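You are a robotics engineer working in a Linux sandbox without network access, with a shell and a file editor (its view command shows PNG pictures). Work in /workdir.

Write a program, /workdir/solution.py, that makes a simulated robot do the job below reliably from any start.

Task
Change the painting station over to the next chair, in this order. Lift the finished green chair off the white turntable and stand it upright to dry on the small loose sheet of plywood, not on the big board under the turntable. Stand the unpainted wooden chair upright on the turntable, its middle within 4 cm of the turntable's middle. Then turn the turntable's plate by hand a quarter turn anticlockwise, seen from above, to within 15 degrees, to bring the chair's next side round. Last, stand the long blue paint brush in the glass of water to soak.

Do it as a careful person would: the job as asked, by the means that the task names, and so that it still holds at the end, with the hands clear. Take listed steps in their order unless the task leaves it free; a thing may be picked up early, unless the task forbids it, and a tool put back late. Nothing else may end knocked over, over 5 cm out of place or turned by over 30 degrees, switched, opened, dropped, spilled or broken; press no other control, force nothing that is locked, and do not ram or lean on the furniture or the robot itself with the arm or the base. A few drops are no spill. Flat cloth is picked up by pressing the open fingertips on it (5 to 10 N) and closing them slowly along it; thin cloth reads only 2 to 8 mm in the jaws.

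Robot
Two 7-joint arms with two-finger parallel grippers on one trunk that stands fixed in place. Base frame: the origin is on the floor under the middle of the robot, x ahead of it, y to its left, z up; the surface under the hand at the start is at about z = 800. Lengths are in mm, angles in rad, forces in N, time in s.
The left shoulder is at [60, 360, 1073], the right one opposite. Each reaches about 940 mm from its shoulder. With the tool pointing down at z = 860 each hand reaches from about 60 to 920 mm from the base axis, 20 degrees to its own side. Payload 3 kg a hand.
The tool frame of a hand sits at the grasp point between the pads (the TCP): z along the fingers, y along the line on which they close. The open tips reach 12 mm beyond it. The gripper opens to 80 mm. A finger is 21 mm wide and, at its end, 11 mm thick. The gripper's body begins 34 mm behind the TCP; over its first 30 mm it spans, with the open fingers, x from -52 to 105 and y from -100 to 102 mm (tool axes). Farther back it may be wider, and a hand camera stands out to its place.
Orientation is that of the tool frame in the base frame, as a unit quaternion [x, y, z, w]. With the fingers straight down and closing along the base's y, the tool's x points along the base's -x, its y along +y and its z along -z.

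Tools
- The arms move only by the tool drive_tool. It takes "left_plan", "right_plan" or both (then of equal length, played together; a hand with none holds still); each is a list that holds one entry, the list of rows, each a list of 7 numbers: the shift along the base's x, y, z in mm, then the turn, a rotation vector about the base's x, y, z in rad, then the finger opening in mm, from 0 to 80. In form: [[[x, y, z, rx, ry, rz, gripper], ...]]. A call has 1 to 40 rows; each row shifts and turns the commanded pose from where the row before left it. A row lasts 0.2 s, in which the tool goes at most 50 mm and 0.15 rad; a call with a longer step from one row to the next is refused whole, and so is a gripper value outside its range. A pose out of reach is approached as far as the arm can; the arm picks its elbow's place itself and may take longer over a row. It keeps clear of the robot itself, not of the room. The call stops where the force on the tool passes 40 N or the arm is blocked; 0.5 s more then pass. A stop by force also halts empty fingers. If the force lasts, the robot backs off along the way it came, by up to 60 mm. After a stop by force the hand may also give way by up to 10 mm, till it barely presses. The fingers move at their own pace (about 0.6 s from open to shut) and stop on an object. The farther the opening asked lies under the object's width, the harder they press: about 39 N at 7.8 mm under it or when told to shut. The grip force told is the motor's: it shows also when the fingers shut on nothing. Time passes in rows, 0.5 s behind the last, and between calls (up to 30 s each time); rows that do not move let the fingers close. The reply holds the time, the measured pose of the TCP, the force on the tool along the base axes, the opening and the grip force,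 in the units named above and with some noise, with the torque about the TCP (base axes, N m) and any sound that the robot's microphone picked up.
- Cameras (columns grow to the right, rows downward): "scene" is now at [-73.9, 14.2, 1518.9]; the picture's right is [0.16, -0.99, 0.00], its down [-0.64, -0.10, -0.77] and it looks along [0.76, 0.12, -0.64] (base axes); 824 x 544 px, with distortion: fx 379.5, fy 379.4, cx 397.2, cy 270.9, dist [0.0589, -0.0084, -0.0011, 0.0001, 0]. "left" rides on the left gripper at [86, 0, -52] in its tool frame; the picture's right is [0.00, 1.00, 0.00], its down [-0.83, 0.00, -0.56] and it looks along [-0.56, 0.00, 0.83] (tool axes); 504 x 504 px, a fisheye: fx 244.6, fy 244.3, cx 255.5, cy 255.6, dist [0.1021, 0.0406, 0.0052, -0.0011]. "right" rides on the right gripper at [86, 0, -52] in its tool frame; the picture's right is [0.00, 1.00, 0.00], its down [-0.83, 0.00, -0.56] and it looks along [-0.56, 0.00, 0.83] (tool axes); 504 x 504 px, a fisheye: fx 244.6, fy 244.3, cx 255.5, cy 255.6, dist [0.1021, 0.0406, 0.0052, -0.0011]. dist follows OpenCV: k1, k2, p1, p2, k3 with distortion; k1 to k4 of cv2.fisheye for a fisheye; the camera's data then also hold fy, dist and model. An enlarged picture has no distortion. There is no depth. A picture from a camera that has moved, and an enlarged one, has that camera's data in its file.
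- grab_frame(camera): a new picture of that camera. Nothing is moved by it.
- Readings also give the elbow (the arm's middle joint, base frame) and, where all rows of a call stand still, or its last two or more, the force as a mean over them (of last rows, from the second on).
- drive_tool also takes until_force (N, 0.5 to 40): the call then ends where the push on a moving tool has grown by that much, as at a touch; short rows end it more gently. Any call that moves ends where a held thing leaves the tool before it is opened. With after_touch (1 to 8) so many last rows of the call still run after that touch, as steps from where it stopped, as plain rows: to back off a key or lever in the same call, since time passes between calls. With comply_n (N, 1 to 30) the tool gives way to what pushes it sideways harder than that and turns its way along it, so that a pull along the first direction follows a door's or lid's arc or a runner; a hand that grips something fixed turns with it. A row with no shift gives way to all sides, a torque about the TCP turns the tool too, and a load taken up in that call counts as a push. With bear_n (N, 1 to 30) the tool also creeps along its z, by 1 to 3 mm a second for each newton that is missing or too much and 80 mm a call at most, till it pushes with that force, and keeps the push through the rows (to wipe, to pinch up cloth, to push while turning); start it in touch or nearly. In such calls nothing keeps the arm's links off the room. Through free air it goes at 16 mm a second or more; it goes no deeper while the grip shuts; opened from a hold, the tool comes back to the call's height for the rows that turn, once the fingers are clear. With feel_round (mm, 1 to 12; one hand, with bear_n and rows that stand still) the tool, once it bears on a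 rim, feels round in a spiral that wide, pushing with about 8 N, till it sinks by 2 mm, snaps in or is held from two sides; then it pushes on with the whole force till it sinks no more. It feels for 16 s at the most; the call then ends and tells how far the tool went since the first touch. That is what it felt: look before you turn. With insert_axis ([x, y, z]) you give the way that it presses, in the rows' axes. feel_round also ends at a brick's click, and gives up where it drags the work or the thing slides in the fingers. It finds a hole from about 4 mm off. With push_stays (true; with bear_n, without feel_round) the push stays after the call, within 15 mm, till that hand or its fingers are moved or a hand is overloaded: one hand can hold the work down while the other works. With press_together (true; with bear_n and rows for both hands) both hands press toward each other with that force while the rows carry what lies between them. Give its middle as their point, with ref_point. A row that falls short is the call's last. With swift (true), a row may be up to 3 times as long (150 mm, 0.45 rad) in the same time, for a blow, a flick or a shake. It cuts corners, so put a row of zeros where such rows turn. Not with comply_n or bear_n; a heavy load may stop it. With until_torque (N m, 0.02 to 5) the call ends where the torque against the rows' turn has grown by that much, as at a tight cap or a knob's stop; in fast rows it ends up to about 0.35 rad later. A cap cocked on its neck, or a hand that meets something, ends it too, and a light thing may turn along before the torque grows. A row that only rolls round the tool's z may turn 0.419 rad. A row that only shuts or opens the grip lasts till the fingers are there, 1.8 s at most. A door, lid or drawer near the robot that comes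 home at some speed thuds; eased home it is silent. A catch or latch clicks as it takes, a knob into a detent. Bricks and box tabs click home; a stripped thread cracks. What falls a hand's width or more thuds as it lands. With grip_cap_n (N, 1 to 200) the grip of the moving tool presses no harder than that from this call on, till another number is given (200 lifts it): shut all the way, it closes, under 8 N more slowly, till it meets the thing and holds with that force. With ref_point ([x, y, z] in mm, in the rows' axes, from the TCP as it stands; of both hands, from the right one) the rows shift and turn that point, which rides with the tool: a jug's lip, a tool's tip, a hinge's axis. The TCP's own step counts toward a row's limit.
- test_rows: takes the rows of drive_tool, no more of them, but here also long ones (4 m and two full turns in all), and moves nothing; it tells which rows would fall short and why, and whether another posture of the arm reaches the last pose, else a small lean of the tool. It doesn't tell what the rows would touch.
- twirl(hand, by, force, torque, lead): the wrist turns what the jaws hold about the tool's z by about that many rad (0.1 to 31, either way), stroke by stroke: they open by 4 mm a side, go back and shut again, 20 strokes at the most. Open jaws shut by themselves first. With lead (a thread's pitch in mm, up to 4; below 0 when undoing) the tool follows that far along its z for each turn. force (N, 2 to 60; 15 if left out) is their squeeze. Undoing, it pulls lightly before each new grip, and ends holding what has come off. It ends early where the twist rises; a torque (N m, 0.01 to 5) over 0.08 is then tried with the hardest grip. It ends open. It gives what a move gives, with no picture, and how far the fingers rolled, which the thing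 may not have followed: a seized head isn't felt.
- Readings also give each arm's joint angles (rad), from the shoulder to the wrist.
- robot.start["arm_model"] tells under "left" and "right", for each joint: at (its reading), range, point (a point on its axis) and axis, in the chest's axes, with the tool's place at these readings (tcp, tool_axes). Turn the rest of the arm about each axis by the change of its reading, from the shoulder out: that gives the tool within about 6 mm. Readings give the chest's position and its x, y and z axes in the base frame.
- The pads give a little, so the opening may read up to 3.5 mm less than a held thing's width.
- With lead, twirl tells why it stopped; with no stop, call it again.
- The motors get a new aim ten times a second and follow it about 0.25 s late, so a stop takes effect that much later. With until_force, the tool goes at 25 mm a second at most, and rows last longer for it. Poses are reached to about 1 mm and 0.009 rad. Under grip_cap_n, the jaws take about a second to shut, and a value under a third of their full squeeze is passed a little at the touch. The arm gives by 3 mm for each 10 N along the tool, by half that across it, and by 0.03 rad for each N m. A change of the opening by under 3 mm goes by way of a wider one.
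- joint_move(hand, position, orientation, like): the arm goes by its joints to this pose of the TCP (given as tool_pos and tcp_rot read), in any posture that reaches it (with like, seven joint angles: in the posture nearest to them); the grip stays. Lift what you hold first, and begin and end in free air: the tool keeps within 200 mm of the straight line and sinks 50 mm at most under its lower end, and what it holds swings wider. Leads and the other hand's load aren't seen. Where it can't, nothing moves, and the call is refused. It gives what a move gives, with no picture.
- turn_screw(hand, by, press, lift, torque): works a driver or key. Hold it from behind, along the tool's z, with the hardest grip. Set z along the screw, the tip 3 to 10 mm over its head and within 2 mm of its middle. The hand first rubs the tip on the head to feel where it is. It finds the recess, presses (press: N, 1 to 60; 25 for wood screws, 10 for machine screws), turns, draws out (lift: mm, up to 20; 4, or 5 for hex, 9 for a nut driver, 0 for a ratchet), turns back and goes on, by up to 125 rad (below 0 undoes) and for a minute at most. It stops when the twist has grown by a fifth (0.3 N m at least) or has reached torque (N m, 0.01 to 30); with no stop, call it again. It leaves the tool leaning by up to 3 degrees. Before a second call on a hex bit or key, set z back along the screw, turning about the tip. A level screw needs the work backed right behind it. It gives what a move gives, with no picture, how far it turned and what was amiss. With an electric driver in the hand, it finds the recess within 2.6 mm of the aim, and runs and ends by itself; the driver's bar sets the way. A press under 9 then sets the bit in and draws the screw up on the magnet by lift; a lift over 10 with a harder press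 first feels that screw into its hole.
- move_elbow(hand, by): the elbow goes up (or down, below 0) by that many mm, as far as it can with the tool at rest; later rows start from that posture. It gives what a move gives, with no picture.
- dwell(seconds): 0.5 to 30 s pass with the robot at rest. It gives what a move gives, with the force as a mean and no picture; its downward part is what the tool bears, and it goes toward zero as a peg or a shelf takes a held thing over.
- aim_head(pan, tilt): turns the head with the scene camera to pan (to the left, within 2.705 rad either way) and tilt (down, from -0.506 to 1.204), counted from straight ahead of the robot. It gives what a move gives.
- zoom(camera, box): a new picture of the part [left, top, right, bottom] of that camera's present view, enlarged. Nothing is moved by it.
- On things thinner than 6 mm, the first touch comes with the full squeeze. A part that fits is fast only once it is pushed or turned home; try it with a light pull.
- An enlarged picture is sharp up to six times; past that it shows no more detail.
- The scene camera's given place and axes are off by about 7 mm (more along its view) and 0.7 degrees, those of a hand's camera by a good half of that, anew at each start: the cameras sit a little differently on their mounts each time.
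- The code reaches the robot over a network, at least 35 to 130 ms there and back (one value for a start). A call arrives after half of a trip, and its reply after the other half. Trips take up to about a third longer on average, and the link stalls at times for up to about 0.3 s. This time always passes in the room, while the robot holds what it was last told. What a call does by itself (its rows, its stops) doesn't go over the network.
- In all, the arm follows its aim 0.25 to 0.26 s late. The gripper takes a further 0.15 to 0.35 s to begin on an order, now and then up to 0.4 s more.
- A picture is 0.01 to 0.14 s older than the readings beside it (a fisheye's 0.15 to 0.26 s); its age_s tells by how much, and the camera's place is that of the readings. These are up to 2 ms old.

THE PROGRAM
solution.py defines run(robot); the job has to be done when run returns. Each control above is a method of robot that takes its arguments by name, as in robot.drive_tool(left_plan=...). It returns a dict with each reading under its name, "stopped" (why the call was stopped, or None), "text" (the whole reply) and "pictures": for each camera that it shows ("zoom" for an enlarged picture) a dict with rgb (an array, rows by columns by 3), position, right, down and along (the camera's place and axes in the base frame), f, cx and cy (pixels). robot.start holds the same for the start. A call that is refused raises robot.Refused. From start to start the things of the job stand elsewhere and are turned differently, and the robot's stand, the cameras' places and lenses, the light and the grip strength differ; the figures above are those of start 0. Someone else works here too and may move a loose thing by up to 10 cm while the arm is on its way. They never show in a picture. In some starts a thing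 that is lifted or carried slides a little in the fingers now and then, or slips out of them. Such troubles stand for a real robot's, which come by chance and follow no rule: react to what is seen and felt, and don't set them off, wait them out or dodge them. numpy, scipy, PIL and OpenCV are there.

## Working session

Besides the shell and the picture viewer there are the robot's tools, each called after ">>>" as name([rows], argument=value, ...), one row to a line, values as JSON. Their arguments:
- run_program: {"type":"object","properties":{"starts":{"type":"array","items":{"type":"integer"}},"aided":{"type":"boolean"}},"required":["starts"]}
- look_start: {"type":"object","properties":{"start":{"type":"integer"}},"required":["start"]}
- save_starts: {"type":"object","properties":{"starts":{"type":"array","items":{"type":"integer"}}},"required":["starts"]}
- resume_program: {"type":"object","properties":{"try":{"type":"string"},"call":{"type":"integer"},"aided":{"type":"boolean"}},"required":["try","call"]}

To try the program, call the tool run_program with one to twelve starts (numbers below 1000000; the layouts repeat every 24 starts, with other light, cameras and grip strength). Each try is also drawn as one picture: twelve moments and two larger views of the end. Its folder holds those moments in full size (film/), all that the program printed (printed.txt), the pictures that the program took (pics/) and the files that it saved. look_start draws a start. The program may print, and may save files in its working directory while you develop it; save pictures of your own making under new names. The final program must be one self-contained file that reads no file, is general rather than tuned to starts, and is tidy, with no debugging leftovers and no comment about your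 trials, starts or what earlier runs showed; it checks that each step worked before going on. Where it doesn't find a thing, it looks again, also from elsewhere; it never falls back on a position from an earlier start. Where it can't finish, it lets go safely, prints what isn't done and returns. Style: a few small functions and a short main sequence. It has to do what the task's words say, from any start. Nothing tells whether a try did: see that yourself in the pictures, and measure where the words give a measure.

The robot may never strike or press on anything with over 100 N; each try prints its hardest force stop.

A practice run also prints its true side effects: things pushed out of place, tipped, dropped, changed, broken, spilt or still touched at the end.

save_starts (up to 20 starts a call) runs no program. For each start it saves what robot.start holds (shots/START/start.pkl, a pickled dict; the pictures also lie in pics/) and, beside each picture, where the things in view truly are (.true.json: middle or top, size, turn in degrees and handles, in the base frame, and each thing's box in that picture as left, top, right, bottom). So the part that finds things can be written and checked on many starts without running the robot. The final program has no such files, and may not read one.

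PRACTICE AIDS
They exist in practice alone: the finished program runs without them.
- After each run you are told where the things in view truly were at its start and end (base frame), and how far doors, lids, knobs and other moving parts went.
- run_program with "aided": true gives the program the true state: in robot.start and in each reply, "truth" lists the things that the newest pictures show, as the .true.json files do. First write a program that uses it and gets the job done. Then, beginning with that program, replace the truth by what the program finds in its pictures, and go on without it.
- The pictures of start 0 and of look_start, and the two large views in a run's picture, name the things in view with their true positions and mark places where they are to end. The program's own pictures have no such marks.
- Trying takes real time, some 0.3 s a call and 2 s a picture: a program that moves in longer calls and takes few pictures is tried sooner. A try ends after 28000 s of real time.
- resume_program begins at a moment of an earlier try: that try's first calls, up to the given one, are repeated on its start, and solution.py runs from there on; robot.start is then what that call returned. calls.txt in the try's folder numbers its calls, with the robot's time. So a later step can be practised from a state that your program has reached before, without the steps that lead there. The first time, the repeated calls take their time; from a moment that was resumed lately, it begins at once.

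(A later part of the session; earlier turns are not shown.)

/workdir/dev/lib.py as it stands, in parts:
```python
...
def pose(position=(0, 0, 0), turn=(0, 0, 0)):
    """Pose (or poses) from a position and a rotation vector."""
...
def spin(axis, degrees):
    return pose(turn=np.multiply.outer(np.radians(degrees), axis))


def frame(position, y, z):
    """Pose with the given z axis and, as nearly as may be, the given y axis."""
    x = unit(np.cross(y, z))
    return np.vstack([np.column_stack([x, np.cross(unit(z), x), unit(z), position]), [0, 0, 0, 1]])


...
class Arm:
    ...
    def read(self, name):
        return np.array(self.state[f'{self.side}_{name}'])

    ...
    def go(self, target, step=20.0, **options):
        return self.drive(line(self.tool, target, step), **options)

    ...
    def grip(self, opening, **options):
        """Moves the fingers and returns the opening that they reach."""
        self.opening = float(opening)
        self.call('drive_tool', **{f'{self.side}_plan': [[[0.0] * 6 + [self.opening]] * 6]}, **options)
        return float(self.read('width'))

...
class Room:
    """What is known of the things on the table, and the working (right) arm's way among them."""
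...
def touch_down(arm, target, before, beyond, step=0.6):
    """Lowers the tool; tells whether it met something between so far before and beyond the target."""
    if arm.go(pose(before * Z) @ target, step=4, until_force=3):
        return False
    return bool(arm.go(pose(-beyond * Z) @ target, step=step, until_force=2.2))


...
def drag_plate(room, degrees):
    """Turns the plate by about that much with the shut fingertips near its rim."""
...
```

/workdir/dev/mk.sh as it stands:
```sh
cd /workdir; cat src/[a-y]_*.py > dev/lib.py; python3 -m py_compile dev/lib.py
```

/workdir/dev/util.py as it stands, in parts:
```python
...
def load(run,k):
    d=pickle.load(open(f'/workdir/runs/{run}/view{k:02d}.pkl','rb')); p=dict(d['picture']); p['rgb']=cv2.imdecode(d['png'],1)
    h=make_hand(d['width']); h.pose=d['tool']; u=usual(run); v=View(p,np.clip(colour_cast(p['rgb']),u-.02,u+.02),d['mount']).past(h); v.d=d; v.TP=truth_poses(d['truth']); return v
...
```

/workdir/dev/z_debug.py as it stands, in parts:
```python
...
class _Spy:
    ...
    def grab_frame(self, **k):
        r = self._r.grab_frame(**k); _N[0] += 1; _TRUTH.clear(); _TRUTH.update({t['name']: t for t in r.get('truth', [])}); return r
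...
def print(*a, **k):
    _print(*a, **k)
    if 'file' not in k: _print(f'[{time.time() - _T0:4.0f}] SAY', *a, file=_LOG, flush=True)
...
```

```bash
cd /workdir; sed -n 76,112p runs/015_start122/log.txt | cut -c1-330; cat dev/z_debug.py
```

```text
[ 291]   #60 drive r t 156.5 [ 862.8 -356.3 1089.8] F [-0.1 -0.3  0. ] w 44.0   
[ 291] put ok
[ 295]   #61 drive r t 158.6 [ 862.7 -356.4 1089.6] F [ 0.  -0.4  0.1] w 80.1   
[ 298]   #62 joint r t 160.4 [ 857.4 -253.7 1151.4] F [-0.2 -0.1 -0.6] w 80.1   
[ 303] #64 VIEW 13 q [0.29, 0.78, -0.08, 0.83, -0.5, 1.3, -2.92]
[ 307] search wooden chair 150 0.88 [ 926.2 -385.1  965. ] yaw -165.0 tilt 0.0
[ 307] SAY Done: stand the wooden chair on the turntable
[ 318]   #65 joint r t 167.2 [ 864.5 -270.7 1086.1] F [-0.2  0.2  0.2] w 80.1   
[ 323]   #66 drive r t 169.8 [ 865.  -270.6 1085.7] F [ 0.   0.5 -0.4] w 0.0   
[ 326]   #67 drive r t 172.1 [ 874.3 -275.   926.5] F [-0.2 -0.2 -0.4] w 0.0   
[ 328]   #68 drive r t 173.9 [ 877.1 -272.9  903.8] F [ 0.   0.1 -0.5] w 0.0 {'until_force': 3}  
[ 334]   #69 drive r t 177.8 [ 877.3 -273.1  895.7] F [-0.8 -0.1  0.3] w 0.0 {'until_force': 2.2} stopped in row 17 (right hand): the force on the tool changed by as much as was asked; the commanded pose now  
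[ 347]   #70 drive r t 183.4 [ 801.9 -370.2  895.7] F [ 0.4 -0.1 -0.3] w 1.4 {'bear_n': 4} stopped in row 26 (right hand): the force on the tool passed its limit at 40 N (the readings are from after th 
[ 350]   #71 drive r t 185.2 [ 802.1 -371.2  926.1] F [ 0.4 -0.2 -0.4] w 0.0   
[ 353]   #72 drive r t 187.6 [ 790.4 -367.5 1084.9] F [-0.1  0.1 -0.5] w 0.0   
[ 353] drag_plate ok
[ 358]   #73 drive r t 190.1 [ 790.5 -367.4 1084.9] F [ 0.5 -0.6 -1.3] w 80.1   
[ 361]   #74 joint r t 191.9 [ 776.6 -392.2 1152.7] F [-0.6  0.   0. ] w 80.1   
[ 366] #76 VIEW 14 q [-0.07, 0.21, 0.03, 1.8, -0.12, 0.53, -1.97]
[ 368] search wooden chair 150 0.77 [ 926.7 -386.4  965. ] yaw -113.8 tilt 0.0
[ 374]   #77 joint r t 197.3 [ 774.3 -322.  1141.5] F [-0.2 -0.3  0.2] w 80.1   
[ 376]   #78 joint r t 198.8 [ 771.1 -259.5 1142.3] F [-0.3 -0.9  0.7] w 80.1   
[ 381] #80 VIEW 15 q [0.24, 0.24, -0.04, 1.77, -0.92, 0.69, -2.99]
[ 384] search wooden chair 150 0.79 [ 923.3 -384.4  965. ] yaw -112.3 tilt 0.0
[ 392]   #81 joint r t 205.6 [ 819.9 -306.5 1085.9] F [-0.3  0.8  0.3] w 80.1   
[ 395]   #82 drive r t 208.3 [ 819.8 -306.5 1085.8] F [-0.2  0.2  0. ] w 0.0   
[ 398]   #83 drive r t 210.7 [ 832.  -306.8  925.7] F [ 0.7 -0.4  0. ] w 0.0   
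[ 402]   #84 drive r t 212.4 [ 830.8 -308.3  904.5] F [ 0.8  0.3 -0.1] w 0.0 {'until_force': 3}  
[ 409]   #85 drive r t 216.8 [ 830.8 -307.8  895.7] F [ 0.4 -0.2  0.1] w 0.0 {'until_force': 2.2} stopped in row 19 (right hand): the force on the tool changed by as much as was asked; the commanded pose now  
[ 418]   #86 drive r t 220.9 [ 802.2 -380.1  895.7] F [-2.5  0.3  3.9] w 0.0 {'bear_n': 4}  
[ 420]   #87 drive r t 222.6 [ 802.6 -379.5  924.2] F [-1.   0.1  0.3] w 0.0   
[ 424]   #88 drive r t 225.0 [ 791.4 -379.5 1085.7] F [-0.2 -0.9 -0.2] w 0.0   
[ 424] drag_plate ok
[ 426]   #89 drive r t 227.3 [ 791.2 -379.3 1086.3] F [ 0.1 -0.3  0.1] w 80.0   
[ 429]   #90 joint r t 228.9 [ 734.3 -387.7 1123.2] F [ 0.3  0.4 -0.3] w 80.0   
[ 433] #92 VIEW 16 q [-0.38, 0.11, 0.35, 2.16, 0.03, 0.04, -3.22]
[ 436] search wooden chair 150 0.85 [ 923.3 -384.7  965. ] yaw -77.0 tilt 0.0


# ---- development logging
import pickle, time
np.set_printoptions(suppress=True, precision=1, linewidth=220)
_LOG = open('log.txt', 'w'); _T0 = time.time(); _TRUTH = {}; _N = [0, 0]; _VIEWS = []
_NAMES = {'green chair': 'finished model chair', 'wooden chair': 'small wooden chair', 'plywood sheet': 'plywood sheet', 'glass': 'rinsing glass', 'brush': 'blue art brush', 'turntable': 'turntable'}
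def _log(*a): print(f'[{time.time() - _T0:4.0f}]', *a, file=_LOG, flush=True)
def _desc(thing, at):
    if at is None: return 'none'
    c = moved(at, np.array([[0, 0, {'g': 85, 'w': 85}.get(thing.name[0], 0) if 'chair' in thing.name else 0]]))[0]
    s = f'{c} yaw {heading(at):.1f} tilt {np.degrees(np.arccos(np.clip(at[2, 2], -1, 1))):.1f}'
    t = _TRUTH.get(_NAMES.get(thing.name))
    if t: s += f"  TRUE {t.get('centre', t.get('top'))} yaw {t.get('yaw')} tilt {t.get('tilt')}"
    return s
def _wrap(cls, name, after):
    old = getattr(cls, name) if cls else globals()[name]
    def new(*a, **k):
        try:
            r = old(*a, **k)
        except Exception as e:
            _log(name, 'RAISED', repr(e)); raise
        after(r, *a, **k); return r
    setattr(cls, name, new) if cls else globals().__setitem__(name, new)
def _call(r, arm, name, **k):
    _N[0] += 1
    if name != 'dwell':
        s = arm.state
        _log(f'  #{_N[0]}', name[:5], arm.side[0], 't', s['t'], arm.read('tool_pos'), 'F', arm.read('ft_force'), 'w', arm.read('width'), {a: b for a, b in k.items() if a in ('until_force', 'bear_n')} or '', (s['stopped'] or '')[:110], [x for x in s if 'reach' in x] or '')
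_wrap(Arm, 'call', _call)
_grab = View.__init__
class _Spy:
    def __init__(self, robot): self._r = robot
    def __getattr__(self, n): return getattr(self._r, n)
    def grab_frame(self, **k):
        r = self._r.grab_frame(**k); _N[0] += 1; _TRUTH.clear(); _TRUTH.update({t['name']: t for t in r.get('truth', [])}); return r
def _look(v, eyes):
    p = {k: x for k, x in v.picture.items() if k != 'rgb'}
    _VIEWS.append(dict(picture=p, png=cv2.imencode('.png', v.picture['rgb'])[1], tool=eyes.arm.tool, width=float(eyes.arm.read('width')), mount=eyes.mount, truth=dict(_TRUTH), q=eyes.arm.joints,
                       poses={t.name: t.pose for t in eyes.room.things + [eyes.room.wall]}))
    pickle.dump(_VIEWS[-1], open(f'view{len(_VIEWS) - 1:02d}.pkl', 'wb')); _log(f'#{_N[0]} VIEW', len(_VIEWS) - 1, 'q', eyes.arm.joints.round(2).tolist())
_wrap(Eyes, 'look', _look)
_print = print
def print(*a, **k):
    _print(*a, **k)
    if 'file' not in k: _print(f'[{time.time() - _T0:4.0f}] SAY', *a, file=_LOG, flush=True)
_wrap(Eyes, 'search', lambda r, e, v, t, rad, *k: (r[1] > t.sure - 0.05 or rad < 1000 or k) and _log('search', t.name, rad, f'{r[1]:.2f}', _desc(t, r[0])))
_wrap(Eyes, 'track', lambda r, e, v, t: _log('track', t.name, r, f'{settle(e.unblocked(v, t), t, t.pose)[1]:.2f}', _desc(t, t.pose)))
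_wrap(Eyes, 'hold_of', lambda r, e, v, t, h: _log('hold', t.name, f'shift {t.shift(np.linalg.inv(r), np.linalg.inv(h)):.1f}', _desc(t, e.arm.tool @ np.linalg.inv(r)), 'assumed', _desc(t, e.arm.tool @ np.linalg.inv(h)).split('TRUE')[0]))
_wrap(None, 'plan_move', lambda r, room, t, g: _log('PLAN', t.name, None) if r is None else _log('PLAN', t.name, 'to', r.goals.base.name, r.index is not None and (r[0], t.grasps[r[0]].width, t.grasps[r[0]].tool[:3, 3], 'z', (t.pose @ t.grasps[r[0]].tool)[:3, 2].round(2).tolist())))
for _n in ('pick', 'put', 'drag_plate', 'push_clear'): _wrap(None, _n, lambda r, *a, _n=_n: _log(_n, 'ok'))
_wrap(Eyes, 'get_bearings', lambda r, e: _log('wall', e.room.wall.pose[:3, 3], heading(e.room.wall.pose).round(1), 'mount', e.mount[:3, 3]))
_run = run
def run(robot):
    try:
        _run(_Spy(robot))
    finally:
        _log('END')
```

```bash
cd /workdir; ls runs/015_start122 | head -80 | tr '\n' ' '; echo; grep -n "^ *\(69\|70\|71\)\b" runs/015_start122/calls.txt | cut -c1-1800; cat runs/015_start122/printed.txt; grep -l "passed its limit" runs/*/log.txt; grep -h "bear_n" runs/01[2-5]*/log.txt | cut -c1-170
```

```text
calls.txt film film.png log.txt pics printed.txt solution.py view00.pkl view01.pkl view02.pkl view03.pkl view04.pkl view05.pkl view06.pkl view07.pkl view08.pkl view09.pkl view10.pkl view11.pkl view12.pkl view13.pkl view14.pkl view15.pkl view16.pkl view17.pkl view18.pkl view19.pkl view20.pkl view21.pkl view22.pkl view23.pkl view24.pkl view25.pkl view26.pkl view27.pkl view28.pkl view29.pkl view30.pkl view31.pkl view32.pkl view33.pkl view34.pkl view35.pkl 
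69:69 177.8 s drive_tool
70:70 183.4 s drive_tool
71:71 185.2 s drive_tool
Done: stand the green chair on the plywood sheet
Done: stand the wooden chair on the turntable
Done: turn the plate a quarter turn
Trying again: the hand was stopped: stopped in row 33 (right hand): the held thing left the tool; the commanded pose is now the measured one
Trying again: the hand was stopped: stopped in row 15 (right hand): the held thing left the tool; the commanded pose is now the measured one
Trying again: the hand was stopped: stopped in row 10 (right hand): the held thing left the tool; the commanded pose is now the measured one
Done: stand the brush in the glass
runs/010_start29/log.txt
runs/010_start37/log.txt
runs/015_start122/log.txt
[ 416]   #73 drive r t 185.8 [ 814.3 -436.9  895.9] F [0.7 0.  3.5] w 0.1 {'bear_n': 4}  
[ 564]   #98 drive r t 250.7 [ 804.8 -375.6  895.6] F [ 1.1 -0.2  3.2] w 0.0 {'bear_n': 4}  
[ 436]   #74 drive r t 191.3 [ 758.8 -377.9  895.8] F [-0.2  0.4  5.2] w 0.0 {'bear_n': 4}  
[ 453]   #69 drive r t 185.6 [ 758.4 -374.9  895.7] F [1.4 0.8 3.8] w 0.1 {'bear_n': 4}  
[ 388]   #70 drive r t 176.8 [ 805.3 -373.6  895.7] F [1.3 0.6 3.4] w 0.0 {'bear_n': 4}  
[ 441]   #72 drive r t 187.3 [ 804.2 -417.5  895.6] F [-2.2 -0.5  3.6] w 0.0 {'bear_n': 4}  
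[ 524]   #86 drive r t 228.5 [ 757.3 -373.8  895.8] F [-2.5  0.   3.8] w 0.0 {'bear_n': 4}  
[ 550]   #99 drive r t 258.1 [ 753.5 -348.7  895.9] F [0.5 0.9 3.9] w 0.0 {'bear_n': 4}  
[1478]   #226 drive r t 820.7 [ 855.5 -373.7  895.7] F [0.1 1.2 3.8] w 0.0 {'bear_n': 4}  
[ 435]   #69 drive r t 185.1 [ 807.6 -420.6  896. ] F [1.6 0.9 3.5] w 0.0 {'bear_n': 4}  
[ 416]   #68 drive r t 174.4 [ 856.4 -375.2  895.8] F [0.  0.1 3.8] w 0.0 {'bear_n': 4}  
[ 501]   #80 drive r t 213.4 [ 810.6 -374.   895.7] F [2.1 0.2 3.5] w 0.1 {'bear_n': 4}  
[ 754]   #69 drive r t 199.1 [ 859.2 -372.5  895.9] F [-0.6 -0.3  5.2] w 0.0 {'bear_n': 4}  
[ 783]   #75 drive r t 213.8 [ 805.7 -374.7  895.7] F [0.2 0.5 0.5] w 0.0 {'bear_n': 4}  
[ 782]   #74 drive r t 205.5 [ 806.2 -414.6  895.5] F [0.4 0.1 3.1] w 0.1 {'bear_n': 4}  
[ 944]   #99 drive r t 274.1 [ 858.5 -376.9  895.6] F [0.7 0.8 3.3] w 0.1 {'bear_n': 4}  
[ 881]   #93 drive r t 255.6 [ 860.8 -438.4  895.6] F [0.3 0.6 3.3] w 0.0 {'bear_n': 4}  
[ 853]   #79 drive r t 237.6 [ 805.  -377.9  895.9] F [1.1 0.6 3.6] w 0.2 {'bear_n': 4}  
[ 821]   #76 drive r t 215.1 [ 754.6 -376.8  895.9] F [-0.9  0.8  3. ] w 0.0 {'bear_n': 4}  
[ 923]   #86 drive r t 262.4 [  413.6 -1007.1   895.7] F [-1.7  1.9  5.3] w 0.0 {'bear_n': 4}  
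[1010]   #100 drive r t 293.1 [ 803.  -416.4  895.7] F [-1.4 -0.5  3.9] w 0.3 {'bear_n': 4}  
[ 913]   #86 drive r t 253.3 [ 753.6 -374.4  895.7] F [0.4 0.  3.3] w 0.0 {'bear_n': 4}  
[ 767]   #69 drive r t 208.1 [ 814.8 -395.8  895.7] F [1.9 0.5 3.6] w 0.0 {'bear_n': 4}  
[ 903]   #90 drive r t 260.9 [ 809.1 -442.1  895.7] F [0.2 0.5 3.4] w 0.1 {'bear_n': 4}  
[ 347]   #70 drive r t 183.4 [ 801.9 -370.2  895.7] F [ 0.4 -0.1 -0.3] w 1.4 {'bear_n': 4} stopped in row 26 (right hand): the force on the tool passed its limit at 40 N 
[ 418]   #86 drive r t 220.9 [ 802.2 -380.1  895.7] F [-2.5  0.3  3.9] w 0.0 {'bear_n': 4}  
[ 963]   #150 drive r t 456.2 [  404.2 -1025.4   895.9] F [ 1.  -0.6  3.6] w 0.0 {'bear_n': 4}  
[ 425]   #73 drive r t 203.9 [ 815.3 -396.5  895.7] F [ 0.2 -0.3  5.1] w 0.0 {'bear_n': 4}  
```

```bash
cd /workdir; grep -n "passed its limit" runs/010_start29/log.txt runs/010_start37/log.txt | cut -c1-250; cat dev/show.py dev/util.py; ls runs/015_start122/film runs/015_start122/pics | head -60 | tr '\n' ' '
```

```text
runs/010_start29/log.txt:113:[ 566]   #90 drive r t 245.1 [ 396.3 -447.6  812. ] F [-0.7  0.6  1.9] w 34.0 {'until_force': 2.5} stopped in row 15 (right hand): the force on the tool passed its limit at 40 N (the readings are from after th 
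runs/010_start29/log.txt:366:[1398]   #296 drive r t 648.6 [ 463.6 -406.2  814.4] F [-0.5  0.9  0.3] w 33.7 {'until_force': 2.5} stopped in row 14 (right hand): the force on the tool passed its limit at 40 N (the readings are from after th 
runs/010_start37/log.txt:185:[ 840]   #147 drive r t 383.3 [ 410.6 -112.2  812.1] F [-0.2 -0.6  0.4] w 34.0 {'until_force': 2.5} stopped in row 14 (right hand): the force on the tool passed its limit at 40 N (the readings are from after th 
from util import *
# show.py run k,k,k [thing]  : views with the believed pose (next view's record) drawn, mask darkened
run=sys.argv[1]; ims=[]
for k in map(int,sys.argv[2].split(',')):
    v=load(run,k); th=[]
    for n in sys.argv[3].split(',') if len(sys.argv)>3 else []:
        if n in v.TP: th.append((THINGS[n],v.TP[n]))
    im=draw(v,th,1); cv2.putText(im,str(k),(5,20),0,.7,(255,255,0),2); ims.append(im)
sheet(ims,3,504)
import sys,pickle,json,time,glob,os; sys.path.insert(0,'/workdir/dev')
from lib import *
np.set_printoptions(suppress=True,precision=2,linewidth=200)
def start(i):
    class Rb: pass
    Rb.start=pickle.load(open(f'/workdir/shots/{i}/start.pkl','rb')); T={}
    for c in ['scene','left','right']:
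        for t in json.load(open(f'/workdir/shots/{i}/pics/000_{c}.true.json'))['things']: T[t['name']]=t
    if 'turntable' not in T and 'turntable plate' in T: T['turntable']={'top':list(np.array(T['turntable plate']['centre'])+8*Z),'yaw':0}
    return Rb,T
def true_wall(T):
    p=T['turntable plate']; c=np.array(p['centre']); f=unit(c-p['handles'][0]); return frame(c*(1,1,0)+800*Z-187*np.cross(Z,f),np.cross(Z,f),Z)
def draw(view,things,scale=2,crop=None):
    im=cv2.resize(view.picture['rgb'],None,fx=scale,fy=scale,interpolation=cv2.INTER_CUBIC); al=[]
    for th,at in things:
        p,_=silhouette(view,th,at)
        if len(p)==0: continue
        uv=(view.project(moved(at,p))+.5)*scale-.5; al.append(uv)
        for u in uv: cv2.circle(im,tuple(u.round().astype(int)),1,(255,0,0),-1)
    if crop and al:
        al=np.vstack(al); a=np.maximum(al.min(0)-crop,0).astype(int); b=(al.max(0)+crop).astype(int); im=im[a[1]:b[1],a[0]:b[0]]
    return im
def sheet(ims,cols,h,out='/workdir/dev/m0.png'):
    ims=[cv2.resize(i if i.ndim==3 else np.dstack([(np.clip(i,0,1)*255).astype(np.uint8)]*3),(max(1,int(i.shape[1]*h/i.shape[0])),h),interpolation=cv2.INTER_AREA) for i in ims]
    rows=[np.hstack(ims[i:i+cols]) for i in range(0,len(ims),cols)]; w=max(r.shape[1] for r in rows)
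    cv2.imwrite(out,np.vstack([np.pad(r,((0,0),(0,w-r.shape[1]),(0,0))) for r in rows])[...,::-1])

NAMES={'green':'finished model chair','wooden':'small wooden chair','sheet':'plywood sheet','glass':'rinsing glass','brush':'blue art brush','turntable':'turntable'}
def truth_poses(T):
    out={}
    for k,n in NAMES.items():
        if n not in T: continue
        t=T[n]; c=np.array(t.get('centre',t.get('top')),float); yaw=t.get('yaw',t.get('yaw_deg',t.get('turn',0)))
        z={'green':c[2]-85,'wooden':c[2]-85,'sheet':800,'glass':800,'brush':c[2],'turntable':800}[k]
        out[k]=pose((c[0],c[1],z))@spin(Z,yaw)
    return out
def views(run):
    out,mount,wall=pickle.load(open(run+'/views.pkl','rb')); vs=[]; u=np.median([colour_cast(p['rgb']) for p,_ in out])
    for p,tool in out:
        h=make_hand(80); h.pose=tool; vs.append(View(p,np.clip(colour_cast(p['rgb']),u-.02,u+.02),mount).past(h))
    return vs,mount,wall
def true_room(i):
    Rb,T=start(i); TP=truth_poses(T); room=Room(Rb); room.wall.pose=true_wall(T)@pose(4*Y)
    for k,v in TP.items(): getattr(room,k).pose=v
    room.turntable.pose=pose(room.turntable.pose[:3,3]); room.glass.pose=pose(room.glass.pose[:3,3])
    room.idle.state=dict(Rb.start); room.idle.state['left_joint angles']=[-0.57,-0.9,-0.33,2.46,-0.25,1.56,-0.78]
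    room.arm.wall=room.wall.pose; room.board.pose=room.others.pose=room.brink.pose=frame(room.turntable.pose[:3,3],room.wall.pose[:3,1],Z)
    return room
import functools
@functools.cache
def usual(run): return np.median([colour_cast(cv2.imdecode(pickle.load(open(f,'rb'))['png'],1)) for f in sorted(glob.glob(f'/workdir/runs/{run}/view*.pkl'))[:7]])
def load(run,k):
    d=pickle.load(open(f'/workdir/runs/{run}/view{k:02d}.pkl','rb')); p=dict(d['picture']); p['rgb']=cv2.imdecode(d['png'],1)
    h=make_hand(d['width']); h.pose=d['tool']; u=usual(run); v=View(p,np.clip(colour_cast(p['rgb']),u-.02,u+.02),d['mount']).past(h); v.d=d; v.TP=truth_poses(d['truth']); return v
THINGS=dict(green=make_chair('green chair','green'),wooden=make_chair('wooden chair','wood'),brush=make_brush(),sheet=make_sheet(),glass=make_glass(),turntable=make_turntable())
BACK=pose(-70*Z)
runs/015_start122/film: 00_0s.png 01_36s.png 02_74s.png 03_95s.png 04_116s.png 05_141s.png 06_178s.png 07_211s.png 08_274s.png 09_325s.png 10_407s.png 11_465s.png  runs/015_start122/pics: 000_left.json 000_left.png 000_right.json 000_right.png 000_scene.json 000_scene.png 002_right.json 002_right.png 010_right.json 010_right.png 014_right.json 014_right.png 018_right.json 018_right.png 023_right.json 023_right.png 027_right.json 027_right.png 035_right.json 035_right.png 042_right.json 042_right.png 051_right.json 051_right.png 056_right.json 056_right.png 060_right.json 060_right.png 068_right.json 068_right.png 074_right.json 074_right.png 082_right.json 082_right.png 097_right.json 097_right.png 102_right.json 102_right.png 116_right.json 116_right.png 122_right.json 122_right.png 125_right.json 125_right.png 138_right.json 
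```

View /workdir/runs/015_start122/film.png

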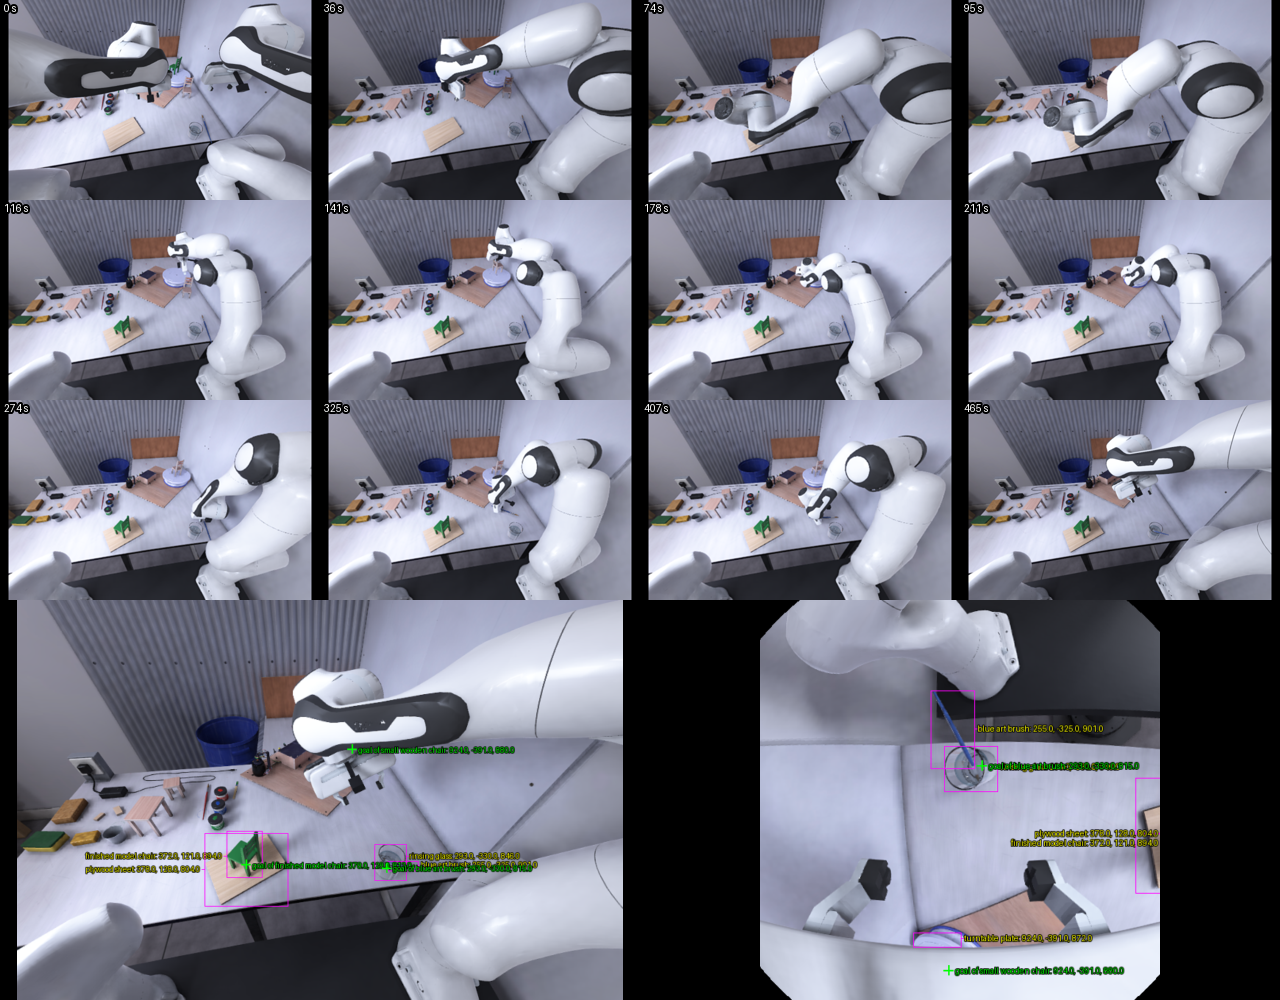

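```bash
cd /workdir; cp solution.py /tmp/solution_debug_keep.py; cat > solution.py <<'EOF'
import numpy as np
def run(robot):
    s = robot.start
    print(s['text'])
    print([k for k in s])
    robot.grab_frame(camera='right')
    robot.zoom(camera='scene', box=[380, 100, 560, 260])
EOF
```

```text
(no output)
```

>>> resume_program(try="runs/015_start122", call=70)

```text
start 122: the program ran to its end; ended at 188 s after 2 calls; force stops 1, the hardest at 40 N; side effects: none; picture: runs/016_start122/film.png
truly, at the start (base frame, mm): finished model chair middle [963.0, -377.0, 965.0], turned -54.0 degrees; plywood sheet middle [378.0, 128.0, 804.0], turned 115.0 degrees; small wooden chair middle [693.0, -425.0, 885.0], turned 73.0 degrees; turntable top [924.0, -391.0, 880.0], turned -180.0 degrees; turntable plate middle [924.0, -391.0, 872.0], turned to 0.0 degrees (shut 0.0, open 90.0); blue art brush middle [334.0, -444.0, 805.0], turned -10.0 degrees; rinsing glass middle [293.0, -330.0, 846.0], turned 142.0 degrees
truly, at the end (base frame, mm): finished model chair middle [372.0, 122.0, 894.0], turned -36.0 degrees; plywood sheet middle [378.0, 128.0, 804.0], turned 115.0 degrees; small wooden chair middle [921.0, -388.0, 965.0], turned -87.0 degrees; turntable top [924.0, -391.0, 880.0], turned -102.0 degrees; turntable plate middle [924.0, -391.0, 872.0], turned to 77.7 degrees (shut 0.0, open 90.0); blue art brush middle [334.0, -444.0, 805.0], turned -10.0 degrees; rinsing glass middle [293.0, -330.0, 846.0], turned 142.0 degrees; servo lead middle [1072.0, -271.0, 811.0]
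truly, parts that move: turntable plate turns from 0 (shut) to 90 (open) degrees: 0 at the start, 0 to 77.8 on the way, 77.7 at the end; teach arm upper link turns from 0 (shut) to 60 (open) degrees: -0 at the start, -0 to -0 on the way, -0 at the end; teach arm fore link turns from 0 (shut) to 100 (open) degrees: 0 at the start, 0 to 0 on the way, 0 at the end; teach arm hand turns from 0 (shut) to 110 (open) degrees: 0 at the start, 0 to 0 on the way, 0 at the end; teach arm swivel turns from 0 (shut) to -45 (open) degrees: -0 at the start, -0 to -0 on the way, -0 at the end
t: 187.7
left_tool_pos: [190.0, 610.2, 1223.1]
left_tcp_rot: [0.0, 1.0, 0.0, 0.001]
left_ft_force: [-0.1, 0.1, 0.4]
left_ft_torque: [-0.05, 0.01, 0.0]
left_width: 80.1
left_grip_force: 0.1
left_joint angles: [-0.627, -0.92, -0.279, 2.412, -0.22, 1.628, -0.813]
left_elbow: [-118.7, 258.4, 1328.1]
right_tool_pos: [805.4, -415.5, 895.8]
right_tcp_rot: [0.944, -0.14, 0.296, 0.044]
right_ft_force: [-0.1, -0.3, 0.6]
right_ft_torque: [0.01, 0.0, 0.02]
right_width: 12.4
right_grip_force: 3.2
right_joint angles: [-0.031, 0.663, -0.094, 1.789, -0.552, 0.112, -2.405]
right_elbow: [319.3, -375.7, 1270.6]
right joints allow a turn about the tool's z of: [5.76, -1.571]
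chest position: [-0.1, 0.3, 1073.2]
chest axes: [[1.0, 0.0, 0.0001], [0.0, 1.0, -0.0001], [-0.0001, 0.0001, 1.0]]
head pan, tilt: [-0.155, 0.754]
stops so far: 1, the hardest at 40 N
stopped in row 34 (right hand): the force on the tool passed its limit at 40 N (the readings are from after the stop); the commanded pose is now the measured one
['stopped', 'text', 't', 'left_tool_pos', 'left_tcp_rot', 'left_ft_force', 'left_ft_torque', 'left_width', 'left_grip_force', 'left_joint angles', 'left_elbow', 'right_tool_pos', 'right_tcp_rot', 'right_ft_force', 'right_ft_torque', 'right_width', 'right_grip_force', 'right_joint angles', 'right_elbow', "right joints allow a turn about the tool's z of", 'chest position', 'chest axes', 'head pan, tilt', 'stops so far', 'stopped in row 34 (right hand)', 'pictures', 'arm_model']
```

```bash
cd /workdir; sh dev/mk.sh; cp dev/lib.py solution.py; cat >> solution.py <<'EOF'

import pickle
np.set_printoptions(suppress=True, precision=2, linewidth=220)
def run(robot):
    room = Room(robot); arm = room.arm
    d = pickle.load(open('/workdir/runs/015_start122/view14.pkl', 'rb'))
    for t in room.things + [room.wall]: t.pose = d['poses'][t.name]
    arm.wall = room.wall.pose
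    room.board.pose = room.others.pose = room.brink.pose = frame(room.turntable.pose[:3, 3], room.wall.pose[:3, 1], Z)
    room.wooden.pose = pose((926.2, -385.1, 880)) @ spin(Z, -165)
    old = arm.drive
    def show(tag):
        print(tag, arm.read('tool_pos'), 'F', arm.read('ft_force'), 'T', arm.read('ft_torque'), 'w', arm.read('width'), arm.read('grip_force'), arm.joints, (arm.state['stopped'] or '')[:70])
    def drive(path, **o):
        if 'bear_n' not in o: return old(path, **o)
        print('tool z', path[0][:3, 2], path[-1][:3, 2], 'y', path[0][:3, 1], path[-1][:3, 1])
        show('start')
        for k in range(0, len(path), 3):
            old(path[k:k + 3], push_stays=True, **o); show(f'piece {k}')
        robot.grab_frame(camera='right')
        for n in range(2):
            old(path[::-1], **o); show('back')
            old(path, **o); show('forth')
        robot.grab_frame(camera='right')
    arm.drive = drive
    drag_plate(room, 90)
EOF
```

```text
(no output)
```

>>> resume_program(try="runs/015_start122", call=64)

```text
start 122: the program ran to its end; ended at 227 s after 25 calls; force stops 0; side effects: none; picture: runs/017_start122/film.png
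truly, at the start (base frame, mm): finished model chair middle [963.0, -377.0, 965.0], turned -54.0 degrees; plywood sheet middle [378.0, 128.0, 804.0], turned 115.0 degrees; small wooden chair middle [693.0, -425.0, 885.0], turned 73.0 degrees; turntable top [924.0, -391.0, 880.0], turned -180.0 degrees; turntable plate middle [924.0, -391.0, 872.0], turned to 0.0 degrees (shut 0.0, open 90.0); blue art brush middle [334.0, -444.0, 805.0], turned -10.0 degrees; rinsing glass middle [293.0, -330.0, 846.0], turned 142.0 degrees
truly, at the end (base frame, mm): finished model chair middle [372.0, 122.0, 894.0], turned -36.0 degrees; plywood sheet middle [378.0, 128.0, 804.0], turned 115.0 degrees; small wooden chair middle [921.0, -388.0, 965.0], turned -88.0 degrees; turntable top [924.0, -391.0, 880.0], turned -103.0 degrees; turntable plate middle [924.0, -391.0, 872.0], turned to 76.5 degrees (shut 0.0, open 90.0); blue art brush middle [334.0, -444.0, 805.0], turned -10.0 degrees; rinsing glass middle [293.0, -330.0, 846.0], turned 142.0 degrees; servo lead middle [1072.0, -271.0, 811.0]
truly, parts that move: turntable plate turns from 0 (shut) to 90 (open) degrees: 0 at the start, -6.5 to 83.4 on the way, 76.5 at the end; teach arm upper link turns from 0 (shut) to 60 (open) degrees: -0 at the start, -0 to -0 on the way, -0 at the end; teach arm fore link turns from 0 (shut) to 100 (open) degrees: 0 at the start, 0 to 0 on the way, 0 at the end; teach arm hand turns from 0 (shut) to 110 (open) degrees: 0 at the start, 0 to 0 on the way, 0 at the end; teach arm swivel turns from 0 (shut) to -45 (open) degrees: -0 at the start, -0 to -0 on the way, -0 at the end; turntable knob turns from -135 (shut) to 135 (open) degrees: -0 at the start, -0 to -0 on the way,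 -0 at the end; yellow play button slides from 0 (shut) to 1 (open) mm: -0 at the start, -0 to -0 on the way, -0 at the end
tool z [ 0.55 -0.17 -0.82] [ 0.55 -0.17 -0.82] y [-0.29 -0.96 -0.  ] [-0.29 -0.96 -0.  ]
start [ 876.7 -274.3  895.9] F [ 0.4 -0.1  0.4] T [0.01 0.02 0.  ] w 0.0 32.0 [ 0.2   0.87 -0.13  1.4  -0.46  0.35 -2.31] stopped in row 17 (right hand): the force on the tool changed by as mu
piece 0 [ 875.7 -274.5  895.8] F [ 0.8 -0.9  5.3] T [-0.01  0.02 -0.01] w 0.0 32.1 [ 0.2   0.87 -0.13  1.41 -0.47  0.34 -2.31] 
piece 3 [ 865.3 -279.4  895.9] F [ 0.2 -0.6  5. ] T [-0.03  0.02  0.02] w 0.0 31.9 [ 0.2   0.83 -0.14  1.47 -0.48  0.32 -2.29] 
piece 6 [ 848.7 -289.8  895.7] F [ 1.1 -1.   4.4] T [-0.04  0.01 -0.01] w 0.0 31.9 [ 0.2   0.78 -0.15  1.56 -0.5   0.27 -2.28] 
piece 9 [ 835.9 -301.   895.7] F [ 0.  -1.1  3.1] T [ 0.    0.02 -0.03] w 0.0 32.3 [ 0.2   0.74 -0.16  1.63 -0.51  0.23 -2.27] 
piece 12 [ 823.7 -316.3  895.6] F [-0.7  2.2  3.8] T [ 0.03  0.01 -0.01] w 0.0 32.0 [ 0.18  0.71 -0.17  1.7  -0.53  0.2  -2.27] 
piece 15 [ 813.9 -333.   896.1] F [-2.4  0.5  5.6] T [ 0.05 -0.06  0.01] w 0.0 31.6 [ 0.18  0.69 -0.2   1.75 -0.55  0.16 -2.26] 
piece 18 [ 807.9 -350.2  895.5] F [0.  0.8 3.5] T [-0.01  0.04  0.  ] w 0.0 31.7 [ 0.14  0.67 -0.18  1.78 -0.55  0.14 -2.29] 
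piece 21 [ 803.8 -366.8  895.9] F [-4.2  1.1  4.6] T [-0.01  0.09 -0.02] w 0.0 32.0 [ 0.1   0.66 -0.17  1.8  -0.56  0.11 -2.31] 
piece 24 [ 802.4 -387.5  895.9] F [-3.4 -0.8  4.3] T [ 0.01  0.   -0.02] w 0.0 32.4 [ 0.06  0.66 -0.15  1.81 -0.56  0.1  -2.35] 
piece 27 [ 803.7 -404.8  895.7] F [-2.1 -1.2  4.8] T [0.02 0.03 0.  ] w 0.0 32.1 [ 0.01  0.66 -0.12  1.8  -0.55  0.12 -2.38] 
piece 30 [ 807.8 -422.7  895.7] F [-1.6 -0.6  4.3] T [-0.03  0.04 -0.02] w 0.0 31.6 [-0.05  0.67 -0.09  1.78 -0.55  0.1  -2.42] 
piece 33 [ 812.  -433.8  895.8] F [-1.9 -0.8  4.5] T [-0.02  0.05 -0.01] w 0.0 32.0 [-0.08  0.68 -0.06  1.76 -0.55  0.11 -2.45] 
back [ 876.6 -274.2  895.8] F [ 0.2 -1.6  3.6] T [-0.05  0.01 -0.04] w 0.0 32.0 [ 0.16  0.87 -0.07  1.39 -0.52  0.36 -2.28] 
forth [ 811.6 -434.7  895.5] F [-1.6 -1.7  3.6] T [-0.01  0.03 -0.01] w 0.0 31.2 [-0.12  0.68 -0.02  1.75 -0.59  0.13 -2.42] 
back [ 876.9 -274.1  895.8] F [ 0.  -0.4  5.2] T [-0.02 -0.04  0.02] w 0.0 32.1 [ 0.14  0.87 -0.05  1.39 -0.58  0.36 -2.24] 
forth [ 811.3 -433.8  895.7] F [-0.4 -0.2  4.2] T [ 0.01  0.   -0.02] w 0.0 31.8 [-0.14  0.68 -0.01  1.75 -0.64  0.13 -2.38]
```

```bash
cd /workdir; cp dev/lib.py solution.py; cat >> solution.py <<'EOF'

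import pickle
np.set_printoptions(suppress=True, precision=2, linewidth=220)
def run(robot):
    room = Room(robot); arm = room.arm
    d = pickle.load(open('/workdir/runs/015_start122/view14.pkl', 'rb'))
    for t in room.things + [room.wall]: t.pose = d['poses'][t.name]
    arm.wall = room.wall.pose
    room.board.pose = room.others.pose = room.brink.pose = frame(room.turntable.pose[:3, 3], room.wall.pose[:3, 1], Z)
    room.wooden.pose = pose((926.2, -385.1, 880)) @ spin(Z, -165)
    old = arm.drive
    def show(tag):
        print(tag, arm.read('tool_pos'), 'F', arm.read('ft_force'), 'w', arm.read('width'), arm.joints, (arm.state['stopped'] or '')[:70])
    def drive(path, **o):
        if 'bear_n' not in o: return old(path, **o)
        old(path, **o); show('first')
        for n in range(8):
            for way, p in (('back', path[::-1]), ('forth', path)):
                if arm.state['stopped']:
                    arm.go(pose(10 * Z) @ arm.tool); arm.grip(0); arm.go(pose(10 * Z) @ p[0]); touch_down(arm, p[0], 5, 3)
                old(p, **o); show(way)
    arm.drive = drive
    drag_plate(room, 90)
EOF
```

```text
(no output)
```

>>> resume_program(try="runs/015_start122", call=64)

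```text
start 122: the program ran to its end; ended at 333 s after 39 calls; force stops 3, the hardest at 40 N; side effects: none; picture: runs/018_start122/film.png
truly, at the start (base frame, mm): finished model chair middle [963.0, -377.0, 965.0], turned -54.0 degrees; plywood sheet middle [378.0, 128.0, 804.0], turned 115.0 degrees; small wooden chair middle [693.0, -425.0, 885.0], turned 73.0 degrees; turntable top [924.0, -391.0, 880.0], turned -180.0 degrees; turntable plate middle [924.0, -391.0, 872.0], turned to 0.0 degrees (shut 0.0, open 90.0); blue art brush middle [334.0, -444.0, 805.0], turned -10.0 degrees; rinsing glass middle [293.0, -330.0, 846.0], turned 142.0 degrees
truly, at the end (base frame, mm): finished model chair middle [372.0, 122.0, 894.0], turned -36.0 degrees; plywood sheet middle [378.0, 128.0, 804.0], turned 115.0 degrees; small wooden chair middle [925.0, -387.0, 965.0], turned -154.0 degrees; turntable top [924.0, -391.0, 880.0], turned -169.0 degrees; turntable plate middle [924.0, -391.0, 872.0], turned to 10.8 degrees (shut 0.0, open 90.0); blue art brush middle [334.0, -444.0, 805.0], turned -10.0 degrees; rinsing glass middle [293.0, -330.0, 846.0], turned 142.0 degrees; servo lead middle [1072.0, -271.0, 811.0]
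truly, parts that move: turntable plate turns from 0 (shut) to 90 (open) degrees: 0 at the start, -76.1 to 86.6 on the way, 10.8 at the end; teach arm upper link turns from 0 (shut) to 60 (open) degrees: -0 at the start, -0 to -0 on the way, -0 at the end; teach arm fore link turns from 0 (shut) to 100 (open) degrees: 0 at the start, 0 to 0 on the way, 0 at the end; teach arm swivel turns from 0 (shut) to -45 (open) degrees: -0 at the start, -0 to -0 on the way, -0 at the end; turntable knob turns from -135 (shut) to 135 (open) degrees: -0 at the start, -0 to -0 on the way, -0 at the end; yellow play button slides from 0 (shut) to 1 (open) mm: -0 at the start, -0 to -0 on the way, -0 at the end; teach arm hand turns from 0 (shut) to 110 (open) degrees: 0 at the start, 0 to 0 on the way, 0 at the end
first [ 811.9 -434.8  895.7] F [ 0.  -0.7  3.3] w 0.0 [-0.09  0.68 -0.05  1.76 -0.54  0.12 -2.46] 
back [ 876.5 -274.   895.7] F [ 0.4 -0.6  3.6] w 0.0 [ 0.16  0.87 -0.08  1.4  -0.52  0.36 -2.28] 
forth [ 801.7 -385.4  895.8] F [-0.9 -0.4  1.3] w 0.0 [ 0.03  0.65 -0.13  1.8  -0.63  0.12 -2.29] stopped in row 29 (right hand): the force on the tool passed its limit
back [ 876.2 -274.2  895.8] F [-0.1 -1.4  5.4] w 0.0 [ 0.14  0.87 -0.06  1.4  -0.58  0.36 -2.24] 
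forth [ 811.4 -434.2  895.7] F [-1.9 -1.5  5.3] w 0.0 [-0.14  0.68 -0.01  1.75 -0.64  0.14 -2.38] 
back [ 877.2 -274.2  895.8] F [ 0.6 -1.1  3.2] w 0.0 [ 0.11  0.87 -0.02  1.38 -0.62  0.38 -2.22] 
forth [ 800.5 -379.4  895.9] F [0.  0.3 0.5] w 0.0 [-0.01  0.65 -0.08  1.8  -0.72  0.14 -2.21] stopped in row 28 (right hand): the force on the tool passed its limit
back [ 876.6 -274.7  895.8] F [-0.3 -1.2  3.7] w 0.0 [ 0.08  0.87  0.02  1.38 -0.65  0.4  -2.21] 
forth [ 811.7 -434.3  895.8] F [-4.5 -1.8  6.1] w 0.0 [-0.18  0.69  0.03  1.74 -0.72  0.15 -2.32] 
back [ 876.4 -273.8  895.7] F [-0.2 -1.2  3.8] w 0.0 [ 0.07  0.87  0.04  1.38 -0.69  0.39 -2.18] 
forth [ 811.8 -434.3  895.7] F [-1.1 -0.4  5.6] w 0.1 [-0.2   0.69  0.06  1.73 -0.75  0.15 -2.31] 
back [ 876.1 -274.3  895.9] F [ 0.7 -0.6  4.6] w 0.0 [ 0.05  0.87  0.07  1.38 -0.72  0.4  -2.17] 
forth [ 811.8 -434.5  895.7] F [-2.2 -0.9  3.9] w 0.0 [-0.21  0.69  0.07  1.73 -0.78  0.16 -2.29] 
back [ 876.4 -273.6  895.9] F [ 2.3 -2.   3.4] w 0.1 [ 0.04  0.87  0.09  1.38 -0.74  0.41 -2.16] 
forth [ 801.7 -398.   895.9] F [-0.6 -0.4  1.5] w 0.0 [-0.13  0.65  0.03  1.77 -0.84  0.16 -2.16] stopped in row 31 (right hand): the force on the tool passed its limit
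back [ 876.7 -274.7  895.8] F [ 1.7 -1.9  4.6] w 0.0 [ 0.03  0.87  0.09  1.38 -0.76  0.4  -2.15] 
forth [ 811.4 -434.   895.8] F [-0.9  0.4  3.6] w 0.0 [-0.25  0.69  0.11  1.73 -0.81  0.17 -2.27]
```

```bash
cd /workdir; cp dev/lib.py solution.py; cat >> solution.py <<'EOF'

import pickle
np.set_printoptions(suppress=True, precision=2, linewidth=220)
def run(robot):
    room = Room(robot); arm = room.arm
    d = pickle.load(open('/workdir/runs/015_start122/view14.pkl', 'rb'))
    for t in room.things + [room.wall]: t.pose = d['poses'][t.name]
    arm.wall = room.wall.pose
    print('centre', room.turntable.pose[:3, 3])
    room.board.pose = room.others.pose = room.brink.pose = frame(room.turntable.pose[:3, 3], room.wall.pose[:3, 1], Z)
    room.wooden.pose = pose((926.2, -385.1, 880)) @ spin(Z, -165)
    old = arm.drive
    def drive(path, **o):
        if 'bear_n' not in o: return old(path, **o)
        for tag, opening, bear in (('open6', 6, 4), ('shut2.5', 0, 2.5), ('shut4', 0, 4), ('open6/6N', 6, 6)):
            out = []
            for n in range(9):
                for way, p in (('forth', path), ('back', path[::-1])):
                    if arm.state['stopped'] or (n == 0 and way == 'forth'):
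                        arm.go(pose(10 * Z) @ arm.tool); arm.grip(opening); arm.go(pose(10 * Z) @ p[0]); touch_down(arm, p[0], 5, 3)
                    old(p, **{**o, 'bear_n': bear})
                    out.append((arm.state['stopped'] or '')[15:17] or '.')
            print(tag, ' '.join(out), arm.read('ft_force'), arm.joints)
    arm.drive = drive
    drag_plate(room, 90)
EOF
```

```text
(no output)
```

>>> resume_program(try="runs/015_start122", call=64)

```text
start 122: the program ran to its end; ended at 883 s after 194 calls; force stops 21, the hardest at 40 N; side effects: none; picture: runs/019_start122/film.png
truly, at the start (base frame, mm): finished model chair middle [963.0, -377.0, 965.0], turned -54.0 degrees; plywood sheet middle [378.0, 128.0, 804.0], turned 115.0 degrees; small wooden chair middle [693.0, -425.0, 885.0], turned 73.0 degrees; turntable top [924.0, -391.0, 880.0], turned -180.0 degrees; turntable plate middle [924.0, -391.0, 872.0], turned to 0.0 degrees (shut 0.0, open 90.0); blue art brush middle [334.0, -444.0, 805.0], turned -10.0 degrees; rinsing glass middle [293.0, -330.0, 846.0], turned 142.0 degrees
truly, at the end (base frame, mm): finished model chair middle [372.0, 122.0, 894.0], turned -36.0 degrees; plywood sheet middle [378.0, 128.0, 804.0], turned 115.0 degrees; small wooden chair middle [927.0, -393.0, 965.0], turned 103.0 degrees; turntable top [924.0, -391.0, 880.0], turned 88.0 degrees; turntable plate middle [924.0, -391.0, 872.0], turned to -91.8 degrees (shut 0.0, open 90.0); blue art brush middle [334.0, -444.0, 805.0], turned -10.0 degrees; rinsing glass middle [293.0, -330.0, 846.0], turned 142.0 degrees; grey elbow wire middle [855.0, 44.0, 946.0]; servo lead middle [1072.0, -271.0, 811.0]; red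 elbow wire middle [857.0, 48.0, 947.0]; teach arm fore link middle [854.0, 33.0, 890.0], turned to 0.0 degrees (shut 0.0, open 100.0); teach arm upper link middle [863.0, 58.0, 927.0], turned to -0.0 degrees (shut 0.0, open 60.0); grey signal wire middle [922.0, 37.0, 863.0]; yellow signal wire middle [919.0, 42.0, 868.0]; green signal wire middle [923.0, 48.0, 863.0]; silver base wire middle [931.0, 17.0, 822.0]
truly, parts that move: turntable plate turns from 0 (shut) to 90 (open) degrees: 0 at the start, -92 to 86.4 on the way, -91.8 at the end; teach arm upper link turns from 0 (shut) to 60 (open) degrees: -0 at the start, -0 to -0 on the way, -0 at the end; teach arm fore link turns from 0 (shut) to 100 (open) degrees: 0 at the start, 0 to 0 on the way, 0 at the end; teach arm swivel turns from 0 (shut) to -45 (open) degrees: -0 at the start, -0 to -0 on the way, -0 at the end; turntable knob turns from -135 (shut) to 135 (open) degrees: -0 at the start, -0 to -0 on the way, -0 at the end; yellow play button slides from 0 (shut) to 1 (open) mm: -0 at the start, -0 to -0 on the way, -0 at the end; teach arm hand turns from 0 (shut) to 110 (open) degrees: 0 at the start, 0 to 0 on the way, 0 at the end
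centre [ 924.19 -386.14  800.  ]
open6 . . 28 . . . 28 . . . 29 . . . . . 28 28 [-1.5  0.3  3.1] [ 0.    0.76  0.07  1.58 -0.83  0.32 -2.08]
shut2.5 . 33 . . 31 30 . . . 34 . . 29 27 . . . . [-1.6 -0.2  0. ] [-0.04  0.88  0.19  1.36 -0.85  0.44 -2.12]
shut4 . . . . . . 27 26 . . . . 27 27 . . . . [ 0.3 -1.   3.8] [-0.04  0.89  0.2   1.36 -0.87  0.45 -2.1 ]
open6/6N . . . . . . 29 29 . . . . . . 28 28 31 30 [-0.7  0.7  2.6] [-0.07  0.8   0.18  1.51 -0.9   0.39 -2.05]
```

```bash
cd /workdir; cp dev/lib.py solution.py; cat >> solution.py <<'EOF'

import pickle
np.set_printoptions(suppress=True, precision=2, linewidth=220)
def run(robot):
    room = Room(robot); arm = room.arm
    d = pickle.load(open('/workdir/runs/015_start122/view14.pkl', 'rb'))
    for t in room.things + [room.wall]: t.pose = d['poses'][t.name]
    arm.wall = room.wall.pose
    room.board.pose = room.others.pose = room.brink.pose = frame(room.turntable.pose[:3, 3], room.wall.pose[:3, 1], Z)
    room.wooden.pose = pose((926.2, -385.1, 880)) @ spin(Z, -165)
    old = arm.drive
    def drive(path, **o):
        if 'bear_n' not in o: return old(path, **o)
        core = path[3:-1]
        def plain(p): return [np.concatenate([p[:1]] * 3 + [p, p[-1:]])]
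        variants = dict(fast=lambda p: plain(np.concatenate([p[::2], p[-1:]])),
                        late=lambda p: [np.concatenate([p[:1]] * 22 + [p[:15], p[14:15]])],
                        halves=lambda p: plain(p[:16]) + plain(p[16:]),
                        whole=plain)
        for tag, f in variants.items():
            out = []
            for n in range(6):
                for way, p in (('forth', core), ('back', core[::-1])):
                    arm.go(pose(10 * Z) @ arm.tool); arm.go(pose(10 * Z) @ p[0]); touch_down(arm, p[0], 4, 3)
                    for part in f(p):
                        if old(part, **o): break
                    out.append((arm.state['stopped'] or '')[15:17] or '.')
            print(tag, ' '.join(out))
    arm.drive = drive
    drag_plate(room, 90)
EOF
```

```text
(no output)
```

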